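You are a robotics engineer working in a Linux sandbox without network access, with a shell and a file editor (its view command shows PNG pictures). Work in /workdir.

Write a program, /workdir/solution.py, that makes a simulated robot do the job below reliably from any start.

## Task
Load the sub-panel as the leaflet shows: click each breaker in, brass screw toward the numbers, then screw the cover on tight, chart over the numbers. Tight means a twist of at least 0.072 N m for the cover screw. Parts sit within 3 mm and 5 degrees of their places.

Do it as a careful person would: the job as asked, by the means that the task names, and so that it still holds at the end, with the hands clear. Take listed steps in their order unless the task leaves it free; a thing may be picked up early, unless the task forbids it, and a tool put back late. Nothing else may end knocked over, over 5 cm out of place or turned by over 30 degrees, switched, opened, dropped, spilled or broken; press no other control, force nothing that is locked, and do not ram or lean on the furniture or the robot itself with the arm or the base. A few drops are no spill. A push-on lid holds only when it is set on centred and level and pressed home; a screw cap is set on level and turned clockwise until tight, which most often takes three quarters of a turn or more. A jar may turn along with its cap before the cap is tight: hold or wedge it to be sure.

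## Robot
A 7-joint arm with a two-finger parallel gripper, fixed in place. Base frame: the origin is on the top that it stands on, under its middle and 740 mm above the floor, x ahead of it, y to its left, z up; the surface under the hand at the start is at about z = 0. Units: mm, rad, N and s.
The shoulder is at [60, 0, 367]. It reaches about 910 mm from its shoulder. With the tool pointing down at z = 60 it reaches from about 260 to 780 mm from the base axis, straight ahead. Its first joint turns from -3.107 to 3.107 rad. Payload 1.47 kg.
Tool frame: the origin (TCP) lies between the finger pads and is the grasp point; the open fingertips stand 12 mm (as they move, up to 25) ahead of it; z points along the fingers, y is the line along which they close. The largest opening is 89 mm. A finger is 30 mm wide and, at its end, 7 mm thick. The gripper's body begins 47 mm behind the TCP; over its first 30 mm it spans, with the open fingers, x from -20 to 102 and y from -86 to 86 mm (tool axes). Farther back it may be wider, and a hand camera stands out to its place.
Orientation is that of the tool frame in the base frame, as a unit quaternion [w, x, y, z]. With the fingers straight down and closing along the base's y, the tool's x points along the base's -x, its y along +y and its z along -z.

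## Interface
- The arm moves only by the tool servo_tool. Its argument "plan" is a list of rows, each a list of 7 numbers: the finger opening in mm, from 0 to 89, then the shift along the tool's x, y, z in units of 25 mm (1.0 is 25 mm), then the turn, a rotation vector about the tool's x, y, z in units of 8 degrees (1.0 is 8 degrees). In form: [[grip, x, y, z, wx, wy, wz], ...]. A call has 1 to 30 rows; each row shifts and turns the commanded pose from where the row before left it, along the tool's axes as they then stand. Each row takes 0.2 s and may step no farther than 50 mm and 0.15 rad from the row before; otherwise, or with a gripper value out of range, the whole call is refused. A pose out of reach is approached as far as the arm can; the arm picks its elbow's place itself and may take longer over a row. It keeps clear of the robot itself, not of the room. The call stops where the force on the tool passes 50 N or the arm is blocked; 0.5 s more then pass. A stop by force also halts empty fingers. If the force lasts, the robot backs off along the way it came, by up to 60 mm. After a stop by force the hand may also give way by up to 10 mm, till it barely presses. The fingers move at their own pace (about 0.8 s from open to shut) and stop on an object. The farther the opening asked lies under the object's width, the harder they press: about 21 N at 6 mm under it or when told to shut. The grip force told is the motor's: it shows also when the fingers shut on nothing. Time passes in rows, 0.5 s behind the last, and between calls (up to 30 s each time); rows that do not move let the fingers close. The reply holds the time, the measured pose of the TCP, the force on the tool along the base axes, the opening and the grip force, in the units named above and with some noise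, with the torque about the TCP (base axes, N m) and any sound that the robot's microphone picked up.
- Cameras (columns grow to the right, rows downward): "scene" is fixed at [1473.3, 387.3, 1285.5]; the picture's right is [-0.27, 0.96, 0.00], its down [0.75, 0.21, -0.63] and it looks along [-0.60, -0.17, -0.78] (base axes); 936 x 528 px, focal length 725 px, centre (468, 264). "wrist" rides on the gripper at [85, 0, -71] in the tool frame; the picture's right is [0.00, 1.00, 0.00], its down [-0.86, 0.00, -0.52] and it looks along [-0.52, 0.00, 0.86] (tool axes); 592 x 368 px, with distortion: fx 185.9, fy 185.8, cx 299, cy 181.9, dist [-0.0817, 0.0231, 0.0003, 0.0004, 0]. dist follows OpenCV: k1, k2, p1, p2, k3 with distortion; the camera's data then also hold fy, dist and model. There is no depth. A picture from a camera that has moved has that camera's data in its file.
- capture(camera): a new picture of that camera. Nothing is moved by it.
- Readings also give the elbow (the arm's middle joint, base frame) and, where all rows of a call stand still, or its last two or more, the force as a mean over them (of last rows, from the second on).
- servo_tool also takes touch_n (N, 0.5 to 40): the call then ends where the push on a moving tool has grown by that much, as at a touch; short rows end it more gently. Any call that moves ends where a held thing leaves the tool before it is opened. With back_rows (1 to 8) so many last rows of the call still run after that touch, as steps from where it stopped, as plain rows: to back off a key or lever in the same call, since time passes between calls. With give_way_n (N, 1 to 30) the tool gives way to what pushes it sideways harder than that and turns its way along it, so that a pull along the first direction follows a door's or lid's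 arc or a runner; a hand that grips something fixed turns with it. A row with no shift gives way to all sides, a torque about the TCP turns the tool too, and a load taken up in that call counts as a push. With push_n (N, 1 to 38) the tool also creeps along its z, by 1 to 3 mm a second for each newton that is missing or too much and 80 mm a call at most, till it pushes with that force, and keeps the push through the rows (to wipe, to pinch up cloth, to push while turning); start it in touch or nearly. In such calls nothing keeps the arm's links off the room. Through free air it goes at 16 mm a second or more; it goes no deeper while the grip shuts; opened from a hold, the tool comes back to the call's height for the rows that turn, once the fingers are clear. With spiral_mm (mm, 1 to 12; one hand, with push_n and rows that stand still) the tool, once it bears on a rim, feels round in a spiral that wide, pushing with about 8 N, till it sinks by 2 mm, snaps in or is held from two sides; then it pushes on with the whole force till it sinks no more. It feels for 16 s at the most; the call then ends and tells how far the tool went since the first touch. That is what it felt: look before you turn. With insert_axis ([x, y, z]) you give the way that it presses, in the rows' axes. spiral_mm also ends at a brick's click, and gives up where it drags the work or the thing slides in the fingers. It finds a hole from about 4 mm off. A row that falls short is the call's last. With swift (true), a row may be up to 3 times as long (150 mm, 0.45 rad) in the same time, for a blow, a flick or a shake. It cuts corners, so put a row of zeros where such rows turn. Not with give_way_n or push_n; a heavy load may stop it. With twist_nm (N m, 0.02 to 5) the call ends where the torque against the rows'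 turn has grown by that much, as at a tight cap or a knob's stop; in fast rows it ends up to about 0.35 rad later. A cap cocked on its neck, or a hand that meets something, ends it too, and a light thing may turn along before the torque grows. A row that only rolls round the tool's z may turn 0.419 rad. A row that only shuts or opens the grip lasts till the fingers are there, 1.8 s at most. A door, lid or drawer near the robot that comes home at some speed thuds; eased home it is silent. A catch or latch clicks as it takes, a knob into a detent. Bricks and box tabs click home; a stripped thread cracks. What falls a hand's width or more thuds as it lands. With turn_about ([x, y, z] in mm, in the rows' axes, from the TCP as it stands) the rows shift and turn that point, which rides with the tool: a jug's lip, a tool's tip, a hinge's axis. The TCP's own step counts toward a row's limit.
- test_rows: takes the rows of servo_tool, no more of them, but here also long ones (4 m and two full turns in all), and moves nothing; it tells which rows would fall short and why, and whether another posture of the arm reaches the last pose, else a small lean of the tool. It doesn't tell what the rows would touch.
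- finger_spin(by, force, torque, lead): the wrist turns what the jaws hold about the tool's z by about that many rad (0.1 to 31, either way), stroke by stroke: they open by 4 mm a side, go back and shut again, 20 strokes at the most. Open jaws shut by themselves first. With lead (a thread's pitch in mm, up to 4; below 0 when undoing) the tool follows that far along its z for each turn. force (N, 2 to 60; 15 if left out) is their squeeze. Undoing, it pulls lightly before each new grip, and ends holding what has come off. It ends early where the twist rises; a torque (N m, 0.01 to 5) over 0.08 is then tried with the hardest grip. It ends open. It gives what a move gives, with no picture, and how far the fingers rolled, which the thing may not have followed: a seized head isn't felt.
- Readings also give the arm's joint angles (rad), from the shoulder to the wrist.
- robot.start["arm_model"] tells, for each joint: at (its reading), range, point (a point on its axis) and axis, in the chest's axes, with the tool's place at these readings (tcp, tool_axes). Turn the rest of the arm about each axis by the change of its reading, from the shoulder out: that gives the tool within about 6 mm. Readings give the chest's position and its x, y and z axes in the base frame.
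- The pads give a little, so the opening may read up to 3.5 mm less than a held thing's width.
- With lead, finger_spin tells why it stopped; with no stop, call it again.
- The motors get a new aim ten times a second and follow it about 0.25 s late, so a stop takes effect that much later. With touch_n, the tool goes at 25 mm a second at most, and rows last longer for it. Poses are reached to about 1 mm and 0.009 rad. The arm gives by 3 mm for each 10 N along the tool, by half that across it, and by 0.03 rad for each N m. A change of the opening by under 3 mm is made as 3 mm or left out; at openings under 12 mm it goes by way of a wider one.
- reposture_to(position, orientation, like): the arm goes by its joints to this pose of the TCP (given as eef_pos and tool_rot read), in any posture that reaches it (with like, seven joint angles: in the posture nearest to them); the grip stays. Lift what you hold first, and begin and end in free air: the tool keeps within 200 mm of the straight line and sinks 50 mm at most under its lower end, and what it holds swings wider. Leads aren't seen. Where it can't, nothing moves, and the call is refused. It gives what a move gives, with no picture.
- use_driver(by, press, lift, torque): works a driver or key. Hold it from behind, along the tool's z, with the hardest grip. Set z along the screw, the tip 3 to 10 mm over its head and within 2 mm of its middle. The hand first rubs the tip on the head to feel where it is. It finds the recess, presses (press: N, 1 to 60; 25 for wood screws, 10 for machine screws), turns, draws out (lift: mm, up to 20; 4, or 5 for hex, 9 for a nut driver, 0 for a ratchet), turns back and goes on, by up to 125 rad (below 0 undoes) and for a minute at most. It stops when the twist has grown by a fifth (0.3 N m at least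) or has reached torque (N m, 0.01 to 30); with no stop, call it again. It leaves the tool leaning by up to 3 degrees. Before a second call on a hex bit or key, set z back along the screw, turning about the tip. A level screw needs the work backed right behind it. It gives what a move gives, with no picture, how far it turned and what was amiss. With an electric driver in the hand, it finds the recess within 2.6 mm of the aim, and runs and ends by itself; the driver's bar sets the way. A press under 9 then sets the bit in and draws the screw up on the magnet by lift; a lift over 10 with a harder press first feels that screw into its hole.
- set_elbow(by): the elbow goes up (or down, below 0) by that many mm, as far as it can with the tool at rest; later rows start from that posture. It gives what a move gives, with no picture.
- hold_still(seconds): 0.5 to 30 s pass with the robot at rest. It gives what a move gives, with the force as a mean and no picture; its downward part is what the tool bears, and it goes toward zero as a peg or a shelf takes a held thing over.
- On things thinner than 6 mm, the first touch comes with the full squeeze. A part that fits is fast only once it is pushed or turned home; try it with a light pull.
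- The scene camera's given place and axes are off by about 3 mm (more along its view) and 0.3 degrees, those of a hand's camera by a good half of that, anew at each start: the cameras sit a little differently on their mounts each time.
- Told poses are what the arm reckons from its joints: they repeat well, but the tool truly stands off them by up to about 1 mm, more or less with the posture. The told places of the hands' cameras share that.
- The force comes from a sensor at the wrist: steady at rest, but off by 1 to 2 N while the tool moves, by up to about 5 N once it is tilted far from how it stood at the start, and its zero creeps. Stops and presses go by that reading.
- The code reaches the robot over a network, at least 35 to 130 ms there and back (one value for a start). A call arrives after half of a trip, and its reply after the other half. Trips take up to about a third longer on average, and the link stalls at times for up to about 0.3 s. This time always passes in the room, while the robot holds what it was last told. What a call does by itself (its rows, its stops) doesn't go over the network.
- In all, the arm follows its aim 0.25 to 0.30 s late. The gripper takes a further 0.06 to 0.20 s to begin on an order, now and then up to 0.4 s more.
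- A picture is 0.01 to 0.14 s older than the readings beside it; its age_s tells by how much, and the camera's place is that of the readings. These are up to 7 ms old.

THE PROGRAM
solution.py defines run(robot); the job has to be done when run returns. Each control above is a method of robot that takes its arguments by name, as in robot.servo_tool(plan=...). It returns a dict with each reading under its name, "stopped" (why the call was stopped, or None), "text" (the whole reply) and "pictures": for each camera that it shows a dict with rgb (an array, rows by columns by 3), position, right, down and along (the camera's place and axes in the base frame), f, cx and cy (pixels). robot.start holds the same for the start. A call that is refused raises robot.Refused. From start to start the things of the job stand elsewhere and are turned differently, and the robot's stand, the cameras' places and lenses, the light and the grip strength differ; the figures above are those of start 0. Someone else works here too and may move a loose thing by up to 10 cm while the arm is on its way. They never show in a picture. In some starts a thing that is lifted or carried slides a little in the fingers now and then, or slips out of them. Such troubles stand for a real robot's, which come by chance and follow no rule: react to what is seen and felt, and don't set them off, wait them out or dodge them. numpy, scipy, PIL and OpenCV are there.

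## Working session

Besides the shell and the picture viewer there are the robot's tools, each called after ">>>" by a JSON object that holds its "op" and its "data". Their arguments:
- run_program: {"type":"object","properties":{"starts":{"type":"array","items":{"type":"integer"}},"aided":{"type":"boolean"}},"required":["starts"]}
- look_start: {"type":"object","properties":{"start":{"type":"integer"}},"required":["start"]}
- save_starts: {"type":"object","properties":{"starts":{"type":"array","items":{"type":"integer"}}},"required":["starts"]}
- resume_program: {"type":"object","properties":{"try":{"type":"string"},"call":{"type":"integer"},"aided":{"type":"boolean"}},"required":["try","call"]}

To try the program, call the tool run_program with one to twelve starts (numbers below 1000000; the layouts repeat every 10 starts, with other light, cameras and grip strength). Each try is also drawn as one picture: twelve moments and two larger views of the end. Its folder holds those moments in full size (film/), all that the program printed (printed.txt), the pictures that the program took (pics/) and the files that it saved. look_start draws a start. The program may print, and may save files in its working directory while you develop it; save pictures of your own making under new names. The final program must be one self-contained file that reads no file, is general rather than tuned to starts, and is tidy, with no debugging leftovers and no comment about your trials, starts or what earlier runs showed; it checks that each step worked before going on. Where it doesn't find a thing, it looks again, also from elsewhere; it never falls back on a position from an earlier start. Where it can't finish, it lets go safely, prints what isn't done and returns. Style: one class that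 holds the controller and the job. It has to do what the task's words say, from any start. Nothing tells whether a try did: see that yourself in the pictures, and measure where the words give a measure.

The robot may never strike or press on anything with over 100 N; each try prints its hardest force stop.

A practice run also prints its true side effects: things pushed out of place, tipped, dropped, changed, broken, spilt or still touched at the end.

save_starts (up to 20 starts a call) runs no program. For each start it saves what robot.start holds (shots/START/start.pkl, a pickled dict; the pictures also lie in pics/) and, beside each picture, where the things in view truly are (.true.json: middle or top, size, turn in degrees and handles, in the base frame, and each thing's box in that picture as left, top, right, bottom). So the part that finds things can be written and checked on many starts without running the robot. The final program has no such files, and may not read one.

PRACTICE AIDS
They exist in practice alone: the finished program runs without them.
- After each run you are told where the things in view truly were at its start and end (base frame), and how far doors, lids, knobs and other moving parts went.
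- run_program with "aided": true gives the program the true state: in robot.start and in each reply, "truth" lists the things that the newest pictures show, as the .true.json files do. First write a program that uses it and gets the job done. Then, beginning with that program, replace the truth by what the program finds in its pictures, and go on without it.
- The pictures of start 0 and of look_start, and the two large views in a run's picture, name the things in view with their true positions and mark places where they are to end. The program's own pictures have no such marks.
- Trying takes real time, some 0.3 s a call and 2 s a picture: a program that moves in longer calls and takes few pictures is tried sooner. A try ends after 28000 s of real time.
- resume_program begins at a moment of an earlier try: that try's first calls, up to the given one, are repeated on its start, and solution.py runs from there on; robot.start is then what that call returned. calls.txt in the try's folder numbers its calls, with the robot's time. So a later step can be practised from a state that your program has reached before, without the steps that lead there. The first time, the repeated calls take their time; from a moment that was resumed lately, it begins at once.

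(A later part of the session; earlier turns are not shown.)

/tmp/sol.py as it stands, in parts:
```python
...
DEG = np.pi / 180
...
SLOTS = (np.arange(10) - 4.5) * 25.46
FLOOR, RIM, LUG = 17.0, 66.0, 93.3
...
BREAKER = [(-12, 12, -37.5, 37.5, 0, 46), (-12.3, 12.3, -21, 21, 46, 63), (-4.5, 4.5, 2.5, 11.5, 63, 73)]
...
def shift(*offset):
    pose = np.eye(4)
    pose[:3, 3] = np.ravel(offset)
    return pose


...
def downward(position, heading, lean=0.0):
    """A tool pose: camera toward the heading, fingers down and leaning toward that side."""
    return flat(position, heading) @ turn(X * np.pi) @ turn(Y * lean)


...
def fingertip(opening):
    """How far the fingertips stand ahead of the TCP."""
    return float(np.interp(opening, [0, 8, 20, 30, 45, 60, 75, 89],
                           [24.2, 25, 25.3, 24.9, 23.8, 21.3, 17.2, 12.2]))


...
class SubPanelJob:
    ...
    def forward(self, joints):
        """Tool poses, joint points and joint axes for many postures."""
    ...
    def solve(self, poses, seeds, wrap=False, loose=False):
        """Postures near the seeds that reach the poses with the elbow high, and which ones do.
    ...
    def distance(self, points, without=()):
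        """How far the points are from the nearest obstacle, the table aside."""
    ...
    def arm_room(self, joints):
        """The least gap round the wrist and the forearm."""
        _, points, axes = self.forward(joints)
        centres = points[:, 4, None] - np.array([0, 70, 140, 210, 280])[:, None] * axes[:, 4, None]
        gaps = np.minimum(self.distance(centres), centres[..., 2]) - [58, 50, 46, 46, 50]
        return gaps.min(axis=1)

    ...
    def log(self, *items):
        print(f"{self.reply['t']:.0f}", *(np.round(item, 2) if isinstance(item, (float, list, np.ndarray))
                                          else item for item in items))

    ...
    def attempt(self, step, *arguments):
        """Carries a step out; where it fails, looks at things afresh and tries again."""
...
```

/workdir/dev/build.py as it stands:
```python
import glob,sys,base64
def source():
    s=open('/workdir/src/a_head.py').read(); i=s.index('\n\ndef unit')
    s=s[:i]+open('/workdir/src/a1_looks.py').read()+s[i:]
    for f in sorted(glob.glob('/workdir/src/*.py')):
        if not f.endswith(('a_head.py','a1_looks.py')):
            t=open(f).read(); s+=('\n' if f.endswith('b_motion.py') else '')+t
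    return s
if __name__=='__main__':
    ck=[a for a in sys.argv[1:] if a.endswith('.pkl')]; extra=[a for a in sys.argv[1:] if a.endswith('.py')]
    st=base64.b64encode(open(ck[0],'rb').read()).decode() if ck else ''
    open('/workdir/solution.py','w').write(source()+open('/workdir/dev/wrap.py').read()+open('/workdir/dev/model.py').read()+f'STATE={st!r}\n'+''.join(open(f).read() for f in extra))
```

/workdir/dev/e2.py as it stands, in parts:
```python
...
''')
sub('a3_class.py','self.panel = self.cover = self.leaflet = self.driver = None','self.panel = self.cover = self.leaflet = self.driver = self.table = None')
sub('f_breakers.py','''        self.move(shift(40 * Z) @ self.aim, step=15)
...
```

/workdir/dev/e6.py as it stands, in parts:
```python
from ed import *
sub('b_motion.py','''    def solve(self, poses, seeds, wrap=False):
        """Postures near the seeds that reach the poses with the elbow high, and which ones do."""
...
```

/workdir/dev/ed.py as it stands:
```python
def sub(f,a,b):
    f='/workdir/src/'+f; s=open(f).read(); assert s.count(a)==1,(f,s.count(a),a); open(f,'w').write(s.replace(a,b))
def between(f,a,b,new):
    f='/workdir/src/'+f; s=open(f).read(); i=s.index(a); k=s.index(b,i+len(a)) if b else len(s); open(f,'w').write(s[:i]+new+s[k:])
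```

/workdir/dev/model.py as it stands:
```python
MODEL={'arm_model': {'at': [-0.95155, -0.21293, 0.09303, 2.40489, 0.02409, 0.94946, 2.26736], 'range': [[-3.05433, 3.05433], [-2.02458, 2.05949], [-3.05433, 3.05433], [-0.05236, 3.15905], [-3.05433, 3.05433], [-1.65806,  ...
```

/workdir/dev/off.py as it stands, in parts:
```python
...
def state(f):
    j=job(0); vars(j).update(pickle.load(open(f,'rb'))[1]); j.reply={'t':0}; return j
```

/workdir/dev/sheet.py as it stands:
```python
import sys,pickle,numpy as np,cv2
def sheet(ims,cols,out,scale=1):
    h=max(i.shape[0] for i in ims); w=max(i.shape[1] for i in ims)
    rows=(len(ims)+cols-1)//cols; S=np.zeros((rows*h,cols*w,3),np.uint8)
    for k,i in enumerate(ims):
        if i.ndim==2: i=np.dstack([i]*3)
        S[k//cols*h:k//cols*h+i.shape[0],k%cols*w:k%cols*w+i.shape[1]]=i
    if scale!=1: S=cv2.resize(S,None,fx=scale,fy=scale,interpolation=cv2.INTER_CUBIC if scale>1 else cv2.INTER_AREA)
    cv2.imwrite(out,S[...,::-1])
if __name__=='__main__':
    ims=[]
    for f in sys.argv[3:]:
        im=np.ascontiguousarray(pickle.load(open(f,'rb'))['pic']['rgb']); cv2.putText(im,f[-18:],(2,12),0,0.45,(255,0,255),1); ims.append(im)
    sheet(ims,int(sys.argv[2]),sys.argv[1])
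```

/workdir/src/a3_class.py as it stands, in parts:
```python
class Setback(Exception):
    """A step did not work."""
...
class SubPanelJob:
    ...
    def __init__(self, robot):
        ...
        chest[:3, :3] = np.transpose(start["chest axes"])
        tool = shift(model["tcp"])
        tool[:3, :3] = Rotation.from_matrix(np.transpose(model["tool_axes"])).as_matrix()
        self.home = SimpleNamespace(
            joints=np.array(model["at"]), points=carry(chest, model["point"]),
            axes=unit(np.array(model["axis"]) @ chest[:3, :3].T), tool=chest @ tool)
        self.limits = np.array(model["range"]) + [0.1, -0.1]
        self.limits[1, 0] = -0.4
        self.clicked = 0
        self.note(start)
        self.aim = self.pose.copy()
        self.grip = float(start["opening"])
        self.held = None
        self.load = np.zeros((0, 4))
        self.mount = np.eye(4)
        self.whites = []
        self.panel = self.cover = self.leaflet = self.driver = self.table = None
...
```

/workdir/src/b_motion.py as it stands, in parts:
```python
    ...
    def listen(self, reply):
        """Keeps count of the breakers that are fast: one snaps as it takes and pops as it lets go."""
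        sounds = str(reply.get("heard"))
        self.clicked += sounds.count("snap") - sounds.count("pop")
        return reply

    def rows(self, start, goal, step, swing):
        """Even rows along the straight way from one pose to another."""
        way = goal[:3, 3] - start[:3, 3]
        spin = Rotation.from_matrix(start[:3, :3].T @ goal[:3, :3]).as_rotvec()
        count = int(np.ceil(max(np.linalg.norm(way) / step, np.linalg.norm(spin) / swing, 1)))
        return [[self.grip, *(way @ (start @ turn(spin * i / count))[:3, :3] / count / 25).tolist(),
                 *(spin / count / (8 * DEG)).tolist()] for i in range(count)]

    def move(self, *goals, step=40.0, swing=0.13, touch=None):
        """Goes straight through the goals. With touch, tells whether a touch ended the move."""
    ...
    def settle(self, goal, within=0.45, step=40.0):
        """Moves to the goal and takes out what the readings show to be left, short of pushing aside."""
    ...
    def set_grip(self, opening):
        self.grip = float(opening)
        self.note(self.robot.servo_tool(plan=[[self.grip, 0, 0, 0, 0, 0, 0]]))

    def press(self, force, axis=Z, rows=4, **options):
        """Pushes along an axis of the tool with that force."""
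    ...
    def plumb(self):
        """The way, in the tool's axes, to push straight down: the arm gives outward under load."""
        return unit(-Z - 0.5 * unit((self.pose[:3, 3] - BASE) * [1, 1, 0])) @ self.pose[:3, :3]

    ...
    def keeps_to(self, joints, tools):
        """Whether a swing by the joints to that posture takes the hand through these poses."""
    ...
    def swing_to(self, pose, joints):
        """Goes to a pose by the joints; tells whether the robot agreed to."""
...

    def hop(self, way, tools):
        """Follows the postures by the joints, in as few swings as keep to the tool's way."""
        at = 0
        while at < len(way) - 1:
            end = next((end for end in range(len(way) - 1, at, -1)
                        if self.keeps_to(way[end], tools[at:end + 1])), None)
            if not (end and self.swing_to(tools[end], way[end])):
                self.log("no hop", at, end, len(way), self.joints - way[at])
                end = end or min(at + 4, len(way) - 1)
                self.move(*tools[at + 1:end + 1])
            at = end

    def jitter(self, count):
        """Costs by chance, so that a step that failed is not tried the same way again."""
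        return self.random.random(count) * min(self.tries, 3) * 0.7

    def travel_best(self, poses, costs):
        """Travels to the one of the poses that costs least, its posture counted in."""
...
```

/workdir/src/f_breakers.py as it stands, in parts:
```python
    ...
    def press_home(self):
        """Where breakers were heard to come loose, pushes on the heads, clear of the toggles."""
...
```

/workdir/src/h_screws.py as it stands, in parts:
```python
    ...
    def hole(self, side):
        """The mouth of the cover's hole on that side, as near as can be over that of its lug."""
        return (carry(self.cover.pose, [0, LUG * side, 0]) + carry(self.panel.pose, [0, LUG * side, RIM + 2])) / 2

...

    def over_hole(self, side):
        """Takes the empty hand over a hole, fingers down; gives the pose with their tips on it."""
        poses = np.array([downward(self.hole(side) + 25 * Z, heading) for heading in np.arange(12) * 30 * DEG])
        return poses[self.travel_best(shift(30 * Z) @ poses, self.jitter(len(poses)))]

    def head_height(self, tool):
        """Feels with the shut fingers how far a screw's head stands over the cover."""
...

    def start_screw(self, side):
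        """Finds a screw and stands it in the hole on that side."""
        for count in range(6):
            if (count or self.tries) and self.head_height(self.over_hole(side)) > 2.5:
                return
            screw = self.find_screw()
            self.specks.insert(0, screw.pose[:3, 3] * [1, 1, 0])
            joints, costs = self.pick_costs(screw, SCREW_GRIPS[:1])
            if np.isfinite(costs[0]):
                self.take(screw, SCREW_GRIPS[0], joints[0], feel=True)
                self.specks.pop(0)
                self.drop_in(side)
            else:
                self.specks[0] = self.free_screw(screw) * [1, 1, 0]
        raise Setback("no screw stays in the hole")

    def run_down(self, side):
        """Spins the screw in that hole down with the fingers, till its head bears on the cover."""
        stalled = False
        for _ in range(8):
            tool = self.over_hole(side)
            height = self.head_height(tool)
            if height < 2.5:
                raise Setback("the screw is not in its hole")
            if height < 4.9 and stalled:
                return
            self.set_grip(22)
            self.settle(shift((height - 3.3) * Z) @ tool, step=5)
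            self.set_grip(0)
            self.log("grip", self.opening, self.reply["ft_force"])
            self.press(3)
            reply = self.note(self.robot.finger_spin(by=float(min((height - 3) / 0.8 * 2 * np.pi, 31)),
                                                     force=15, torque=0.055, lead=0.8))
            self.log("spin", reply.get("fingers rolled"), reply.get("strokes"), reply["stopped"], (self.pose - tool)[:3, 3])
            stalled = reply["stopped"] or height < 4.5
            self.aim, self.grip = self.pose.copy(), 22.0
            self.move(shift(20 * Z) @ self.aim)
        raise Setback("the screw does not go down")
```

```bash
cd /workdir/src; cat f_breakers.py; sed -n '/stage 17/,$p' ../runs/036_start74/log.txt | cut -c1-170; ls ../runs/036_start76/ck_*
```

```text
    # ---------------------------------------------------------------------------------- breakers

    def choose_breaker(self):
        """The breaker for the next slot that is easiest to take, or else one that hems it in."""
        def effort(breaker):
            costs = self.pick_costs(breaker, GRIPS)[1]
            steep = np.array([grip.pose[2, 2] > -0.49 for grip in GRIPS])
            return min(costs[:2].min() - 3, (costs + 4 * steep).min())

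        fitting = [breaker for breaker in self.breakers if breaker.colour == ORDER[self.filled]]
        if not fitting:
            raise Setback(f"no {ORDER[self.filled]} breaker is in sight")
        askew = [breaker for breaker in self.breakers if breaker.rest == "askew"]
        best = min(askew or fitting, key=effort)
        for breaker in sorted(self.breakers, key=lambda other: np.linalg.norm(
                carry(other.pose, 32 * Z) - carry(best.pose, 32 * Z)))[:4]:
            if np.isfinite(effort(breaker)):
                return breaker
        raise Setback("no way to take the breaker")

    def inspect(self, breaker):
        """Looks closely at a breaker and its neighbours; gives the view."""
        middle = carry(breaker.pose, 32 * Z)
        view = self.look(middle, 190, without=[breaker])
        for other in self.breakers:
            place, before = carry(other.pose, 32 * Z), other.pose
            near = np.linalg.norm(place - middle) < 130
            plain = self.shown([view], None, carry(before, BREAKER_CORNERS[:16]), [other]) > 0.9
            if other.rest != "askew" and (other is breaker or near and plain):
                agreement = self.fit_breaker([view], other)
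                self.log("inspect", other.colour, other.rest, agreement, other.sure,
                         carry(other.pose, 32 * Z) - place)
                if agreement < (0.55 if other is breaker else 0.25):
                    self.doubted.append(place)
                    raise Setback("a breaker is not where it was")
                if other is not breaker:
                    other.pose = before
        return view

    def places(self, breaker, stance, bare):
        """Poses in which a breaker would rest in that stance on bare table, the nearest first."""
        here = carry(breaker.pose, 32 * Z) * [1, 1, 0]
        spots = here + np.array(list(product(range(-360, 361, 20), range(-360, 361, 20), [0])))
        spots = spots[np.abs(np.linalg.norm(spots - BASE, axis=1) - 450) < 190]
        spots = spots[np.argsort(np.linalg.norm(spots - here, axis=1))]
        poses = np.array([shift(spot) for spot in spots[bare(spots)]]).reshape(-1, 1, 4, 4)
        poses = (poses @ [turn(Z * k * 30 * DEG) for k in range(12)]).reshape(-1, 4, 4)
        x, y, _ = carry(stance, BREAKER_CORNERS).T
        foot = list(product(np.arange(x.min() - 5, x.max() + 8, 5), np.arange(y.min() - 5, y.max() + 8, 5), [0]))
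        return poses[bare(carry(poses, foot)).all(axis=1)][:1500] @ stance if len(poses) else poses

    def best_place(self, breaker, grip, joints, places, sequels):
        """The best place to set a breaker down at for one of the next grips: its cost, it and a posture."""
        load = box_balls(BREAKER, 12.5, inverse(grip.pose)) + [0, 0, 0, 8]
        room = self.hand_room(places @ grip.pose, grip.opening, [breaker], load)
        costs = np.linalg.norm(places[:, :3, 3] - breaker.pose[:3, 3], axis=1) / 400 + 10 / np.maximum(room, 1e-3)
        costs += np.maximum(160 - self.inland(carry(places, 32 * Z)), 0) ** 2 / 2500
        some = np.argsort(costs + self.random.random(len(places)))[:70]
        postures, strain = self.grip_costs(places[some] @ grip.pose, grip.opening, [breaker], load, 5, joints)
        best = np.argsort(costs[some] + strain)[:10]
        places = places[some[best]]
        costs = (costs[some] + strain)[best] + np.min(
            [self.grip_costs(places @ sequel.pose, sequel.opening, [breaker], None, 6)[1] for sequel in sequels], axis=0)
        return costs.min(), places[costs.argmin()], postures[best[costs.argmin()]]

    def plan_setting(self, breaker, view):
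        """How to take a breaker and where to set it down: upright, or else where it is freer."""
        joints, costs = self.pick_costs(breaker, GRIPS)
        bare = self.bare_table(view, breaker)
        stances = sorted(((rest, RESTS[rest] @ turn(Z * half)) for rest in ("lying", "on end") for half in (0, np.pi)),
                         key=lambda pair: -pair[1][2, :3] @ breaker.pose[2, :3])
        for rest, stance in [("upright", np.eye(4))] + stances:
            sequels = [grip for grip in GRIPS if max(grip.pose[2, 2], (stance @ grip.pose)[2, 2]) < -0.55]
            sequels = sequels[:2 if rest == "upright" else 4]
            places, plans = self.places(breaker, stance, bare), []
            for k in np.argsort(costs)[:np.isfinite(costs).sum() if len(places) else 0]:
                if len(plans) < 3 and (stance @ GRIPS[k].pose)[2, 2] < -0.49:
                    cost, *where = self.best_place(breaker, GRIPS[k], joints[k], places, sequels)
                    plans += [(costs[k] + cost, k, where)] if np.isfinite(cost) else []
            if plans:
                _, k, where = min(plans, key=lambda plan: plan[0])
                return GRIPS[k], joints[k], rest, *where
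        return None

    def refit_held(self, view):
        """Sees how the breaker sits in the fingers now."""
        breaker = self.held
        if not self.holding():
            raise Setback("the breaker has slipped out")
        breaker.pose = before = view.tool @ breaker.in_hand
        parts = [("black", BREAKER[0]), (breaker.colour, BREAKER[1])]
        agreement = self.fit([view], breaker, parts, (0.6, 0.3, 2.5, 0.01, 0.015, 0.005),
                             view.tool @ shift(15 * Z), reach=8)
        change = inverse(before) @ breaker.pose
        self.log("held", agreement, change[:3, 3], Rotation.from_matrix(change[:3, :3]).as_rotvec() / DEG)
        if agreement > 0.45:
            self.keep(inverse(view.tool) @ breaker.pose)
        return agreement

    def set_anew(self, breaker, view):
        """Takes a breaker and sets it down so that it is a step nearer to being seated."""
        plan = self.plan_setting(breaker, view) or self.plan_setting(
            breaker, self.look(carry(breaker.pose, 32 * Z), 380))
        if not plan:
            raise Setback("no place to set the breaker down")
        grip, joints, rest, place, posture = plan
        self.log("set", rest, np.arccos(-grip.pose[2, 2]) / DEG, grip.width, place[:2, 3])
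        self.take(breaker, grip, joints)
        above = shift(25 * Z) @ place @ inverse(breaker.in_hand)
        self.travel(above, self.solve(above[None], posture[None])[0][0])
        self.refit_held(self.snap())
        self.set_down(place, early=5.5)
        breaker.pose, breaker.rest = place, rest

    def fill(self, count):
        """Notes how many slots hold their breakers."""
        self.filled = count
        self.panel.boxes = PANEL + [tuple(np.add(box, np.repeat([x, 0, FLOOR], 2)))
                                    for x in SLOTS[:count] for box in BREAKER]

    def press_home(self):
        """Where breakers were heard to come loose, pushes on the heads, clear of the toggles."""
        for x in SLOTS[:self.filled][::-1]:
            if self.clicked == self.filled:
                return
            poses = np.array([self.panel.pose @ downward([x, -16, FLOOR + BREAKER[1][5] + fingertip(0)], heading)
                              for heading in (np.pi / 2, -np.pi / 2)])
            tool = poses[self.travel_best(shift(45 * Z) @ poses, np.zeros(2))]
            self.set_grip(0)
            self.move(shift(9 * Z) @ tool, step=10, touch=2)
            self.settle(shift(6 * Z) @ tool)
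            if not self.move(shift(-3 * Z) @ tool, step=0.7, touch=2):
                raise Setback("a breaker has left its slot")
            self.log("press", x, (self.pose - tool)[:3, 3], self.clicked)
            for force in (12, 28, 1):
                self.press(force, self.plumb(), rows=5)
            self.log("pressed", (self.pose - tool)[:3, 3], self.clicked)
            self.move(shift(45 * Z) @ self.pose)
        self.clicked = self.filled

    def clicks_in(self):
        """Pushes the held breaker home; tells whether it clicked or withstands a light pull."""
        for force in (28, 36):
            if "snap" in str(self.press(force, rows=8).get("heard")):
                return True
            self.press(2)
            if self.move(shift(5 * Z) @ self.aim, step=1, touch=5):
                return True
            self.move(shift(-10 * Z) @ self.aim, step=1.5, touch=4)
        return False

    def seat(self, breaker):
        """Clicks the held breaker into the next slot."""
        def over(height, aside=0.0):
            return self.panel.pose @ shift(SLOTS[self.filled] + aside, 0, FLOOR + height) @ inverse(breaker.in_hand)

        self.travel(over(90, 3))
        view = self.snap()
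        self.refit_held(view)
        before = self.panel.pose
        agreement = self.fit_panel([view], (3, 3, 0, 0, 0, 0.02), reach=5)
        self.log("panel", agreement, (inverse(before) @ self.panel.pose)[:2, 3])
        if agreement < 0.35:
            raise Setback("the panel is not where it was")
        self.move(over(75, 3))
        if self.move(over(24, 3), step=10, touch=5):
            raise Setback("the breaker met something over its slot")
        self.settle(over(20, 0.6))
        self.move(shift(-23 * Z) @ self.aim, step=1.5, touch=4)
        self.log("touch", (inverse(over(0)) @ self.pose)[:3, 3])
        if self.pose[2, 3] - over(0)[2, 3] > 11:
            self.press(10, spiral_mm=3)
            self.log("spiral", (inverse(over(0)) @ self.pose)[:3, 3], self.reply.get("heard"))
        if not self.clicks_in():
            raise Setback("the breaker did not click in")
        self.log("push", (inverse(over(0)) @ self.pose)[:3, 3], self.reply["ft_force"], self.reply.get("heard"))
        self.press(2)
        self.breakers = [other for other in self.breakers if other is not breaker]
        self.fill(self.filled + 1)
        self.release(70)

    def load_slot(self, number):
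        """Stands a breaker of the right colour up, takes it from above and seats it."""
        for _ in range(12):
            self.press_home()
            if self.filled >= number:
                return
            breaker = self.choose_breaker()
            view = self.inspect(breaker)
            joints, costs = self.pick_costs(breaker, GRIPS[:2])
            slot = self.panel.pose @ shift(SLOTS[self.filled], 0, FLOOR)
            costs += [self.postures(slot @ grip.pose, near)[1][0] for grip, near in zip(GRIPS, joints)]
            if breaker.colour == ORDER[self.filled] and breaker.rest == "upright" and np.isfinite(costs.min()):
                if breaker.sure < 0.4:
                    raise Setback("the brass screw does not show")
                self.take(breaker, GRIPS[costs.argmin()], joints[costs.argmin()])
                self.seat(breaker)
                continue
            try:
                self.set_anew(breaker, view)
            except Unreachable:
                if self.held:
                    raise
        raise Setback("the breaker would not stand where it can be taken")
1484 t2840 CHECKPOINT 1484 stage 17
1488 t2846 driver 0.69 [-0.84 -3.85 -0.07] [666.53 -35.03  14.98]
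1500 t2861 took 32.8 [ 0.9   0.   -0.44]
1501 t2863 carry True 61.0 42 0.0 0.95 249.96
1515 t2893 recess 4 2.44 [-0.36 -4.63  1.8 ]
1530 t2912 twists 84.0 -0.03 [ 0.34  0.69 -0.4 ] [ 0.    0.02  0.02  0.03  0.02 -0.01 -0.02  0.01  0.07  0.1   0.09  0.16  0.16] [511.12 185.82  68.89] None
1533 t2916 CHECKPOINT 1533 stage 18
1533 t2916 carry True 0.0 25 0.0 1.43 260.83
1547 t2945 recess 4 0.22 [-2.31  1.22  2.  ]
1558 t2956 twists 40.0 -0.05 [ 0.42  0.84 -0.51] [0.   0.03 0.11 0.12 0.12 0.18 0.16 0.18 0.28] [641.74  50.89  68.77] None
1561 t2961 CHECKPOINT 1561 stage 19
1561 t2961 carry True 0.0 43 10.0 0.97 248.7
1566 t2971 down 4.95
1573 t2979 driver 0.72 [-2.59 -0.13 -0.21] [663.82 -36.49  14.98]
1573 t2979 CHECKPOINT 1573 stage 20
1577 t2984 END 1348.94 99.06
../runs/036_start76/ck_0.pkl
../runs/036_start76/ck_1056.pkl
../runs/036_start76/ck_1104.pkl
../runs/036_start76/ck_1131.pkl
../runs/036_start76/ck_1143.pkl
../runs/036_start76/ck_143.pkl
../runs/036_start76/ck_185.pkl
../runs/036_start76/ck_231.pkl
../runs/036_start76/ck_280.pkl
../runs/036_start76/ck_33.pkl
../runs/036_start76/ck_339.pkl
../runs/036_start76/ck_381.pkl
../runs/036_start76/ck_423.pkl
../runs/036_start76/ck_535.pkl
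../runs/036_start76/ck_651.pkl
../runs/036_start76/ck_76.pkl
../runs/036_start76/ck_782.pkl
../runs/036_start76/ck_941.pkl
../runs/036_start76/ck_96.pkl
../runs/036_start76/ck_995.pkl
```

```bash
cd /workdir/runs; grep -c "pop" 03[56]_start*/trace.txt | tr '\n' ' '; echo; grep -H "pop" 03[56]_start*/trace.txt | sed 's/eef_pos.*heard/heard/' | cut -c1-170 | head -20; grep -h -o "heard=[a-z, ]*" 03[56]_start*/trace.txt | sed 's/ stopped//; s/ *$//' | sort | uniq -c
```

```text
035_start60/trace.txt:2 035_start61/trace.txt:0 035_start62/trace.txt:0 035_start63/trace.txt:0 035_start64/trace.txt:0 035_start65/trace.txt:1 035_start66/trace.txt:0 035_start67/trace.txt:0 035_start68/trace.txt:0 035_start69/trace.txt:0 036_start70/trace.txt:0 036_start71/trace.txt:0 036_start72/trace.txt:0 036_start73/trace.txt:0 036_start74/trace.txt:0 036_start75/trace.txt:0 036_start76/trace.txt:0 036_start77/trace.txt:0 036_start78/trace.txt:2 036_start79/trace.txt:0 
035_start60/trace.txt:176 servo_tool {'plan': (4, [0.0, 0.0, 0.0], 0.0), 'push_n': 2.0, 'insert_axis': [0.0, 0.0, 1.0]} t=282.4 heard=pop
035_start60/trace.txt:631 servo_tool {'plan': (1, [-0.2, 0.7, 0.2], 0.0)} t=995.8 heard=pop
035_start65/trace.txt:561 servo_tool {'plan': (1, [0.0, 0.0, 0.0], 0.0)} t=895.0 heard=pop
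036_start78/trace.txt:608 servo_tool {'plan': (1, [0.3, -0.9, -0.2], 0.0)} t=954.3 heard=pop, pop, pop, pop, pop
036_start78/trace.txt:844 reposture_to {} t=1282.5 heard=pop, pop, pop, pop, pop, pop, pop, pop stopped=the force on the tool passed its limit at 75 N (the readings are f
      3 heard=pop
      1 heard=pop, pop, pop, pop, pop
      1 heard=pop, pop, pop, pop, pop, pop, pop, pop
    203 heard=snap
      1 heard=snap, snap, snap, snap
```

```bash
cd /workdir/dev; grep -n "clicked" ../src/*.py; cat ed.py; cat > /tmp/e.py <<'E'
from ed import *
sub('b_motion.py','''        """Keeps count of the breakers that are fast: one snaps as it takes and pops as it lets go."""
        sounds = str(reply.get("heard"))
        self.clicked += sounds.count("snap") - sounds.count("pop")
''','''        """A breaker pops as it comes loose; which one it was cannot be heard."""
        if "pop" in str(reply.get("heard")):
            self.unsure = list(SLOTS)
''')
sub('a3_class.py','self.clicked = 0','self.unsure = []')
between('f_breakers.py','    def press_home(self):','    def clicks_in','''    def press_home(self):
        """Pushes on the head of each breaker that may have come loose, clear of its toggle."""
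        for _ in range(30):
            self.unsure = self.unsure[:self.filled]
            if not self.unsure:
                return
            head = [self.unsure[-1], -16, FLOOR + BREAKER[1][5] + fingertip(0)]
            poses = np.array([self.panel.pose @ downward(head, heading) for heading in (np.pi / 2, -np.pi / 2)])
            tool = poses[self.travel_best(shift(45 * Z) @ poses, np.zeros(2))]
            self.set_grip(0)
            self.move(shift(9 * Z) @ tool, step=10, touch=2)
            self.settle(shift(6 * Z) @ tool)
            if not self.move(shift(-3 * Z) @ tool, step=0.7, touch=2):
                raise Setback("a breaker has left its slot")
            self.log("press", head[0], (self.pose - tool)[:3, 3])
            self.unsure.remove(head[0])
            for force in (12, 28, 1):
                self.press(force, self.plumb(), rows=5)
            self.log("pressed", (self.pose - tool)[:3, 3])
            self.move(shift(45 * Z) @ self.pose)
        raise Setback("the breakers do not stay fast")

''')
between('b_motion.py','    def hop(self, way, tools):','    def jitter','''    def hop(self, way, tools):
        """Follows the postures by the joints, in as few swings as keep to the tool's way.

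        A swing may miss a posture whose wrist is bent far back, so those are reached by rows.
        """
        at, last = 0, len(way) - 1
        while at < last:
            ends = [end for end in range(last, at, -1) if way[end, 5] > -0.6]
            end = next((end for end in ends if self.keeps_to(way[end], tools[at:end + 1])), None)
            if not (end and self.swing_to(tools[end], way[end])):
                if ends: self.log("no hop", at, end, len(way), self.joints - way[at])
                end = end or (min(at + 4, last) if ends else last)
                self.move(*tools[end:at:-2][::-1])
            at = end

''')
between('h_screws.py','    def over_hole(self, side):','    def start_screw','''    def sound(self, tool, above):
        """Lowers the shut fingers from so far above a pose till they touch; gives that height."""
        self.move(shift(20 * Z) @ tool)
        self.set_grip(0)
        self.move(shift(above * Z) @ tool)
        if not self.move(shift(-6 * Z) @ tool, step=1, touch=2):
            raise Setback("the cover is not where it was")
        height = self.pose[2, 3] - tool[2, 3]
        self.move(shift(20 * Z) @ tool)
        return height

    def feel_head(self, side):
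        """How far a screw's head stands over the cover at a hole, and the pose to pinch it in."""
        poses = np.array([downward(self.hole(side) + 25 * Z, heading) for heading in np.arange(12) * 30 * DEG])
        tool = poses[self.travel_best(shift(30 * Z) @ poses, self.jitter(len(poses)))]
        level = self.sound(shift(30 * self.panel.pose[:3, 0]) @ tool, 7)
        top = self.sound(tool, 14)
        self.log("head", top - level, level)
        return top - level, shift((top - 2.5) * Z) @ tool

''')
sub('h_screws.py','self.head_height(self.over_hole(side)) > 2.5','self.feel_head(side)[0] > 2.5')
sub('h_screws.py','''            tool = self.over_hole(side)
            height = self.head_height(tool)
''','''            height, tool = self.feel_head(side)
''')
sub('h_screws.py','self.settle(shift((height - 3.3) * Z) @ tool, step=5)','self.settle(tool, step=5)')
sub('h_screws.py','if height < 4.9 and stalled:','if height < 5.2 and stalled:')
E
./py /tmp/e.py; grep -n "clicked\|over_hole\|head_height" ../src/*.py
```

```text
../src/a3_class.py:27:        self.clicked = 0
../src/b_motion.py:122:        self.clicked += sounds.count("snap") - sounds.count("pop")
../src/f_breakers.py:125:            if self.clicked == self.filled:
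../src/f_breakers.py:135:            self.log("press", x, (self.pose - tool)[:3, 3], self.clicked)
../src/f_breakers.py:138:            self.log("pressed", (self.pose - tool)[:3, 3], self.clicked)
../src/f_breakers.py:140:        self.clicked = self.filled
../src/f_breakers.py:143:        """Pushes the held breaker home; tells whether it clicked or withstands a light pull."""
def sub(f,a,b):
    f='/workdir/src/'+f; s=open(f).read(); assert s.count(a)==1,(f,s.count(a),a); open(f,'w').write(s.replace(a,b))
def between(f,a,b,new):
    f='/workdir/src/'+f; s=open(f).read(); i=s.index(a); k=s.index(b,i+len(a)) if b else len(s); open(f,'w').write(s[:i]+new+s[k:])
../src/f_breakers.py:145:        """Pushes the held breaker home; tells whether it clicked or withstands a light pull."""
```

```bash
cd /workdir/dev; cat > /tmp/x.py <<'E'
def experiment(j):
    j.attempt(j.load_slot, j.filled + 1)
E
python3 build.py ../runs/036_start76/ck_423.pkl /tmp/x.py; grep -A14 "CHECKPOINT 423" ../runs/036_start76/log.txt | cut -c1-150
```

```text
423 t695 CHECKPOINT 423 stage 10
426 t699 inspect blue lying 0.83 0.35 [-1.56 -0.33  0.  ]
426 t699 set lying 90.0 46.5 [ 255.39 -283.88]
432 t712 carry True 20.0 19 0.0 0.68 56.9
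435 t715 held 0.89 [0.38 0.16 0.66] [-0.42  0.41  0.07]
438 t720 down 0.69
443 t728 inspect blue lying 0.91 0.57 [-1.    0.52  0.  ]
443 t728 set upright 40.0 42 [ 394.4  -251.36]
455 t746 inspect blue lying 0.83 0.44 [0.04 0.02 0.  ]
455 t746 set upright 35.0 75 [ 354.44 -331.34]
460 t757 SETBACK the arm was stopped: stopped in row 2: the arm was blocked (forearm on something outside); the commanded pose is now the measured one
485 t784 again 0.97 [ 0.68 -0.95  0.  ]
485 t784 again 0.84 [-0.24  0.2   0.26]
485 t784 breakers 1 of 1
489 t796 inspect blue lying 0.97 0.25 [-0.61  0.95  0.  ]
```

>>> {"op": "resume_program", "data": {"try": "036_start76", "call": 423, "aided": true}}

```text
start 76: the program ran to its end; ended at 841 s after 90 calls; force stops 0; side effects: none; picture: runs/045_start76/film.png
truly, at the start (base frame, mm): grey sub-panel middle [603.0, 31.0, 33.0], turned 43.0 degrees; sub-panel cover middle [792.0, 365.0, 29.0], turned 153.0 degrees; twenty amp breaker middle [512.0, -278.0, 12.0], turned 16.0 degrees; ground fault breaker middle [246.0, -252.0, 12.0], turned 144.0 degrees; ground fault breaker middle [477.0, -163.0, 37.0], turned 119.0 degrees; fifteen amp breaker middle [338.0, 26.0, 12.0], turned 94.0 degrees; twenty amp breaker middle [349.0, -464.0, 12.0], turned 53.0 degrees; fifteen amp breaker middle [417.0, -108.0, 12.0], turned 35.0 degrees; ground fault breaker middle [503.0, 195.0, 12.0], turned -75.0 degrees; fifteen amp breaker middle [217.0, -49.0, 12.0], turned -95.0 degrees; twenty amp breaker middle [444.0, -358.0, 12.0], turned -11.0 degrees; fifteen amp breaker middle [390.0, -231.0, 12.0], turned 121.0 degrees; cover screw middle [325.0, -375.0, 4.0], turned 61.0 degrees; cover screw middle [314.0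, -174.0, 4.0], turned 130.0 degrees; leaflet middle [320.0, 269.0, 133.0], turned 41.0 degrees; cross screwdriver middle [700.0, -116.0, 15.0], turned 59.0 degrees
truly, at the end (base frame, mm): grey sub-panel middle [603.0, 31.0, 33.0], turned 43.0 degrees; sub-panel cover middle [792.0, 365.0, 29.0], turned 153.0 degrees; twenty amp breaker middle [669.0, 92.0, 53.0], turned 43.0 degrees; ground fault breaker middle [557.0, -12.0, 53.0], turned 43.0 degrees; ground fault breaker middle [538.0, -29.0, 53.0], turned 43.0 degrees; fifteen amp breaker middle [650.0, 75.0, 53.0], turned 43.0 degrees; twenty amp breaker middle [594.0, 23.0, 53.0], turned 43.0 degrees; fifteen amp breaker middle [613.0, 40.0, 53.0], turned 43.0 degrees; ground fault breaker middle [631.0, 57.0, 53.0], turned 43.0 degrees; fifteen amp breaker middle [687.0, 109.0, 53.0], turned 43.0 degrees; twenty amp breaker middle [520.0, -47.0, 53.0], turned 43.0 degrees; fifteen amp breaker middle [575.0, 6.0, 53.0], turned 43.0 degrees; cross screwdriver middle [700.0, -116.0, 15.0], turned 59.0 degrees; leaflet middle [320.0, 269.0, 133.0], turned 41.0 degrees
filled 10 calls 513
```

```bash
cd /workdir/runs/045_start76; cut -c1-170 log.txt; sed 's/ft_force.*opening/opening/' trace.txt | sed -n '20,42p' | cut -c1-330
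```

```text
426 t699 inspect blue lying 0.78 0.35 [-1.45  0.01  0.  ]
426 t699 set lying 90.0 46.5 [ 255.5  -283.54]
432 t712 carry True 20.0 19 0.0 0.67 56.7
435 t716 held 0.89 [0.3  0.04 0.55] [-0.35  0.37  0.17]
438 t720 down 0.4
443 t729 inspect blue lying 0.77 0.31 [-0.98  0.98  0.  ]
443 t729 set upright 40.0 42 [ 414.51 -250.56]
456 t749 inspect blue lying 0.84 0.44 [-0.15 -0.49  0.  ]
456 t749 set upright 35.0 75 [ 394.37 -171.06]
468 t768 inspect blue lying 0.85 0.3 [-0.04  0.06  0.  ]
468 t768 set upright 60.0 42 [ 374.32 -210.99]
476 t782 carry True 20.0 38 0.0 0.02 101.05
485 t792 held 0.83 [ 0.59 -0.43 -0.94] [-0.09 -0.37  0.23]
488 t797 down 0.37
493 t805 inspect blue upright 1.0 1.99 [ 0.52 -0.89  0.  ]
499 t815 carry True 20.0 75 0.0 0.31 185.22
503 t825 held 0.94 [ 0.8   0.28 -4.04] [ 0.14 -1.19  0.03]
503 t825 panel 0.85 [ 0.03 -0.03]
509 t835 touch [-0.8  -0.45 -1.07]
510 t837 push [-1.18 -0.23  0.33] [-15.4   0.   27.1] snap
513 t841 END 66.76 13.08
443 capture {'camera': 'wrist'} q [0]
444 servo_tool {'plan': (1, [0.0, 0.0, 0.0], 56.0)} t=731.6 eef_pos=[311.5, -251.3, 106.1] opening=56.4 q [-0.63  0.27 -0.05  2.42 -0.3   0.75  2.71]
445 servo_tool {'plan': (2, [13.7, 0.0, -37.6], 56.0)} t=732.6 eef_pos=[310.9, -250.9, 146.2] opening=56.4 q [-0.62  0.16 -0.05  2.42 -0.27  0.86  2.68]
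446 reposture_to {} t=734.8 eef_pos=[409.7, -99.0, 56.6] opening=56.4 q [-0.13  0.35 -0.    2.66  0.73  0.01  1.49] like [-0.15  0.35  0.    2.66  0.71  0.01  1.5 ] to [ 410. -100.   57.]
447 reposture_to {} t=736.5 eef_pos=[302.2, -147.1, 86.3] opening=56.4 q [ 0.24  0.48 -0.01  2.83  1.43 -0.59  0.66] like [ 0.23  0.49  0.    2.83  1.42 -0.6   0.67] to [ 302. -147.   86.]
448 servo_tool {'plan': (5, [58.9, 39.7, -25.1], 56.0)} t=738.1 eef_pos=[253.3, -172.8, 137.2] opening=56.4 q [ 0.35  0.54  0.01  2.89  1.66 -0.82  0.37]
449 servo_tool {'plan': (3, [-61.3, 0.0, 51.4], 56.0)} t=739.7 eef_pos=[253.2, -171.9, 56.9] opening=56.4 q [ 0.17  0.93  0.12  2.78  1.38 -0.96  0.71]
450 servo_tool {'plan': (4, [0.0, 0.0, 45.0], 56.0), 'touch_n': 5} t=740.5 eef_pos=[252.8, -175.4, 54.5] opening=56.4 q [ 0.16  0.94  0.11  2.78  1.35 -0.96  0.72]
451 hold_still {'seconds': 0.5} t=741.6 eef_pos=[252.9, -175.2, 54.6] opening=56.4 q [ 0.16  0.94  0.11  2.78  1.35 -0.96  0.72]
452 servo_tool {'plan': (2, [61.3, 0.1, -51.4], 56.0)} t=743.6 eef_pos=[252.3, -175.1, 134.5] opening=56.4 q [-0.02  0.58  0.29  2.9   1.56 -1.    0.41]
453 reposture_to {} t=746.0 eef_pos=[399.9, -106.1, 60.4] opening=56.4 q [-0.38  0.31  0.1   2.71  0.22  0.01  1.74] like [-0.39  0.31  0.11  2.71  0.23  0.01  1.73] to [ 400. -106.   60.]
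454 reposture_to {} t=747.6 eef_pos=[302.7, -223.2, 106.5] opening=56.4 q [-0.57  0.16 -0.04  2.6  -0.55  0.61  2.5 ] like [-0.61  0.16 -0.    2.6  -0.57  0.61  2.51] to [ 303. -223.  106.]
455 hold_still {'seconds': 0.5} t=748.7 eef_pos=[303.0, -222.8, 106.3] opening=56.4 q [-0.57  0.16 -0.04  2.6  -0.55  0.61  2.5 ]
456 capture {'camera': 'wrist'} q [0]
457 servo_tool {'plan': (1, [0.0, 0.0, 0.0], 86.0)} t=751.4 eef_pos=[303.0, -222.8, 106.3] opening=86.4 q [-0.57  0.16 -0.04  2.6  -0.56  0.61  2.5 ]
458 servo_tool {'plan': (1, [13.7, 0.0, -37.6], 86.0)} t=752.3 eef_pos=[302.5, -222.1, 146.8] opening=86.4 q [-0.56  0.02 -0.03  2.61 -0.48  0.73  2.42]
459 reposture_to {} t=754.2 eef_pos=[384.0, -123.7, 51.4] opening=86.4 q [-0.19  0.37  0.02  2.75  0.6  -0.18  1.35] like [-0.19  0.37  0.    2.76  0.54 -0.18  1.39] to [ 384. -123.   51.]
460 reposture_to {} t=755.5 eef_pos=[329.7, -166.8, 58.6] opening=86.4 q [-0.01  0.52 -0.    2.83  0.96 -0.58  0.97] like [-0.01  0.52  0.    2.82  0.98 -0.57  0.95] to [ 330. -167.   59.]
461 servo_tool {'plan': (9, [98.1, 55.9, -31.8], 86.0)} t=758.0 eef_pos=[253.6, -214.0, 132.5] opening=86.4 q [ 0.3   0.67 -0.1   2.9   1.44 -0.88  0.53]
462 servo_tool {'plan': (2, [-65.5, 0.0, 45.9], 86.0)} t=759.7 eef_pos=[253.9, -213.6, 75.9] opening=86.4 q [-0.33  1.01  0.29  2.76  1.23 -1.36  0.56]
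463 hold_still {'seconds': 0.5} t=760.7 eef_pos=[253.9, -213.6, 76.2] opening=86.4 q [-0.33  1.01  0.29  2.76  1.22 -1.36  0.56]
464 servo_tool {'plan': (2, [65.6, 0.0, -45.8], 86.0)} t=762.6 eef_pos=[253.4, -213.7, 156.3] opening=86.4 q [-0.41  0.63  0.45  2.9   1.41 -1.26  0.35]
465 reposture_to {} t=764.9 eef_pos=[408.4, -136.7, 64.3] opening=86.4 q [-0.52  0.34  0.21  2.71  0.4  -0.11  1.51] like [-0.53  0.34  0.17  2.72  0.2  -0.11  1.67] to [ 408. -137.   64.]
```

```bash
cd /workdir/dev; cat > /tmp/e.py <<'E'
from off import *
j=state('/workdir/runs/036_start76/ck_423.pkl')
for q in ([0.35,0.54,0.01,2.89,1.66,-0.82,0.37],[0.17,0.93,0.12,2.78,1.38,-0.96,0.71],[0.16,0.94,0.11,2.78,1.35,-0.96,0.72],[0.3,0.67,-0.1,2.9,1.44,-0.88,0.53],[-0.33,1.01,0.29,2.76,1.23,-1.36,0.56]):
    q=np.array([q]); t,p,a=j.forward(q)
    c=p[0,4]-np.array([0,70,140,210,280])[:,None]*a[0,4]
    print(q[0],'tcp',t[0,:3,3],'wrist',p[0,4],'elbow',p[0,3],j.arm_room(q), j.distance(c))
q=np.array([[0.3,0.67,-0.1,2.9,1.44,-0.88,0.53]]); t=j.forward(q)[0]
g,ok=j.solve(shift(-80*Z)@t,q); tt,p,a=j.forward(g); print(g,ok,p[0,4],j.arm_room(g))
print(j.limits)
E
./py /tmp/e.py; cd ../runs; grep -c "hold_still" 036_start7*/trace.txt | tr '\n' ' '
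```

```text
[ 0.35  0.54  0.01  2.89  1.66 -0.82  0.37] tcp [ 253.77 -173.05  137.3 ] wrist [221.23  61.34 240.81] elbow [243.47  67.7  591.19] [45.28] [103.28 122.4  141.75 162.74 201.63]
[ 0.17  0.93  0.12  2.78  1.38 -0.96  0.71] tcp [ 251.53 -171.42   56.3 ] wrist [198.94  53.94 171.02] elbow [320.98  51.34 500.27] [19.69] [ 77.69 118.69 156.46 194.29 232.14]
[ 0.16  0.94  0.11  2.78  1.35 -0.96  0.72] tcp [ 251.59 -174.25   52.58] wrist [198.08  49.85 169.34] elbow [322.91  48.43 497.55] [21.97] [ 79.97 118.39 156.69 195.01 233.37]
[ 0.3   0.67 -0.1   2.9   1.44 -0.88  0.53] tcp [ 251.17 -214.68  132.93] wrist [209.85  24.64 220.84] elbow [274.34  60.98 564.1 ] [33.85] [ 91.85 119.2  146.56 173.91 208.86]
[-0.33  1.01  0.29  2.76  1.23 -1.36  0.56] tcp [ 251.26 -213.15   76.1 ] wrist [207.97  25.63 164.56] elbow [324.82 -74.72 480.13] [31.97] [ 89.97 127.05 164.12 201.19 238.27]
[[ 0.15  1.04 -0.01  2.74  1.26 -1.01  0.76]] [ True] [195.78  18.31 149.67] [15.37]
[[-2.95  2.95]
 [-0.4   1.96]
 [-2.95  2.95]
 [ 0.05  3.06]
 [-2.95  2.95]
 [-1.56  3.01]
 [-2.95  2.95]]
036_start70/trace.txt:110 036_start71/trace.txt:86 036_start72/trace.txt:87 036_start73/trace.txt:106 036_start74/trace.txt:114 036_start75/trace.txt:80 036_start76/trace.txt:93 036_start77/trace.txt:80 036_start78/trace.txt:108 036_start79/trace.txt:109 
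```

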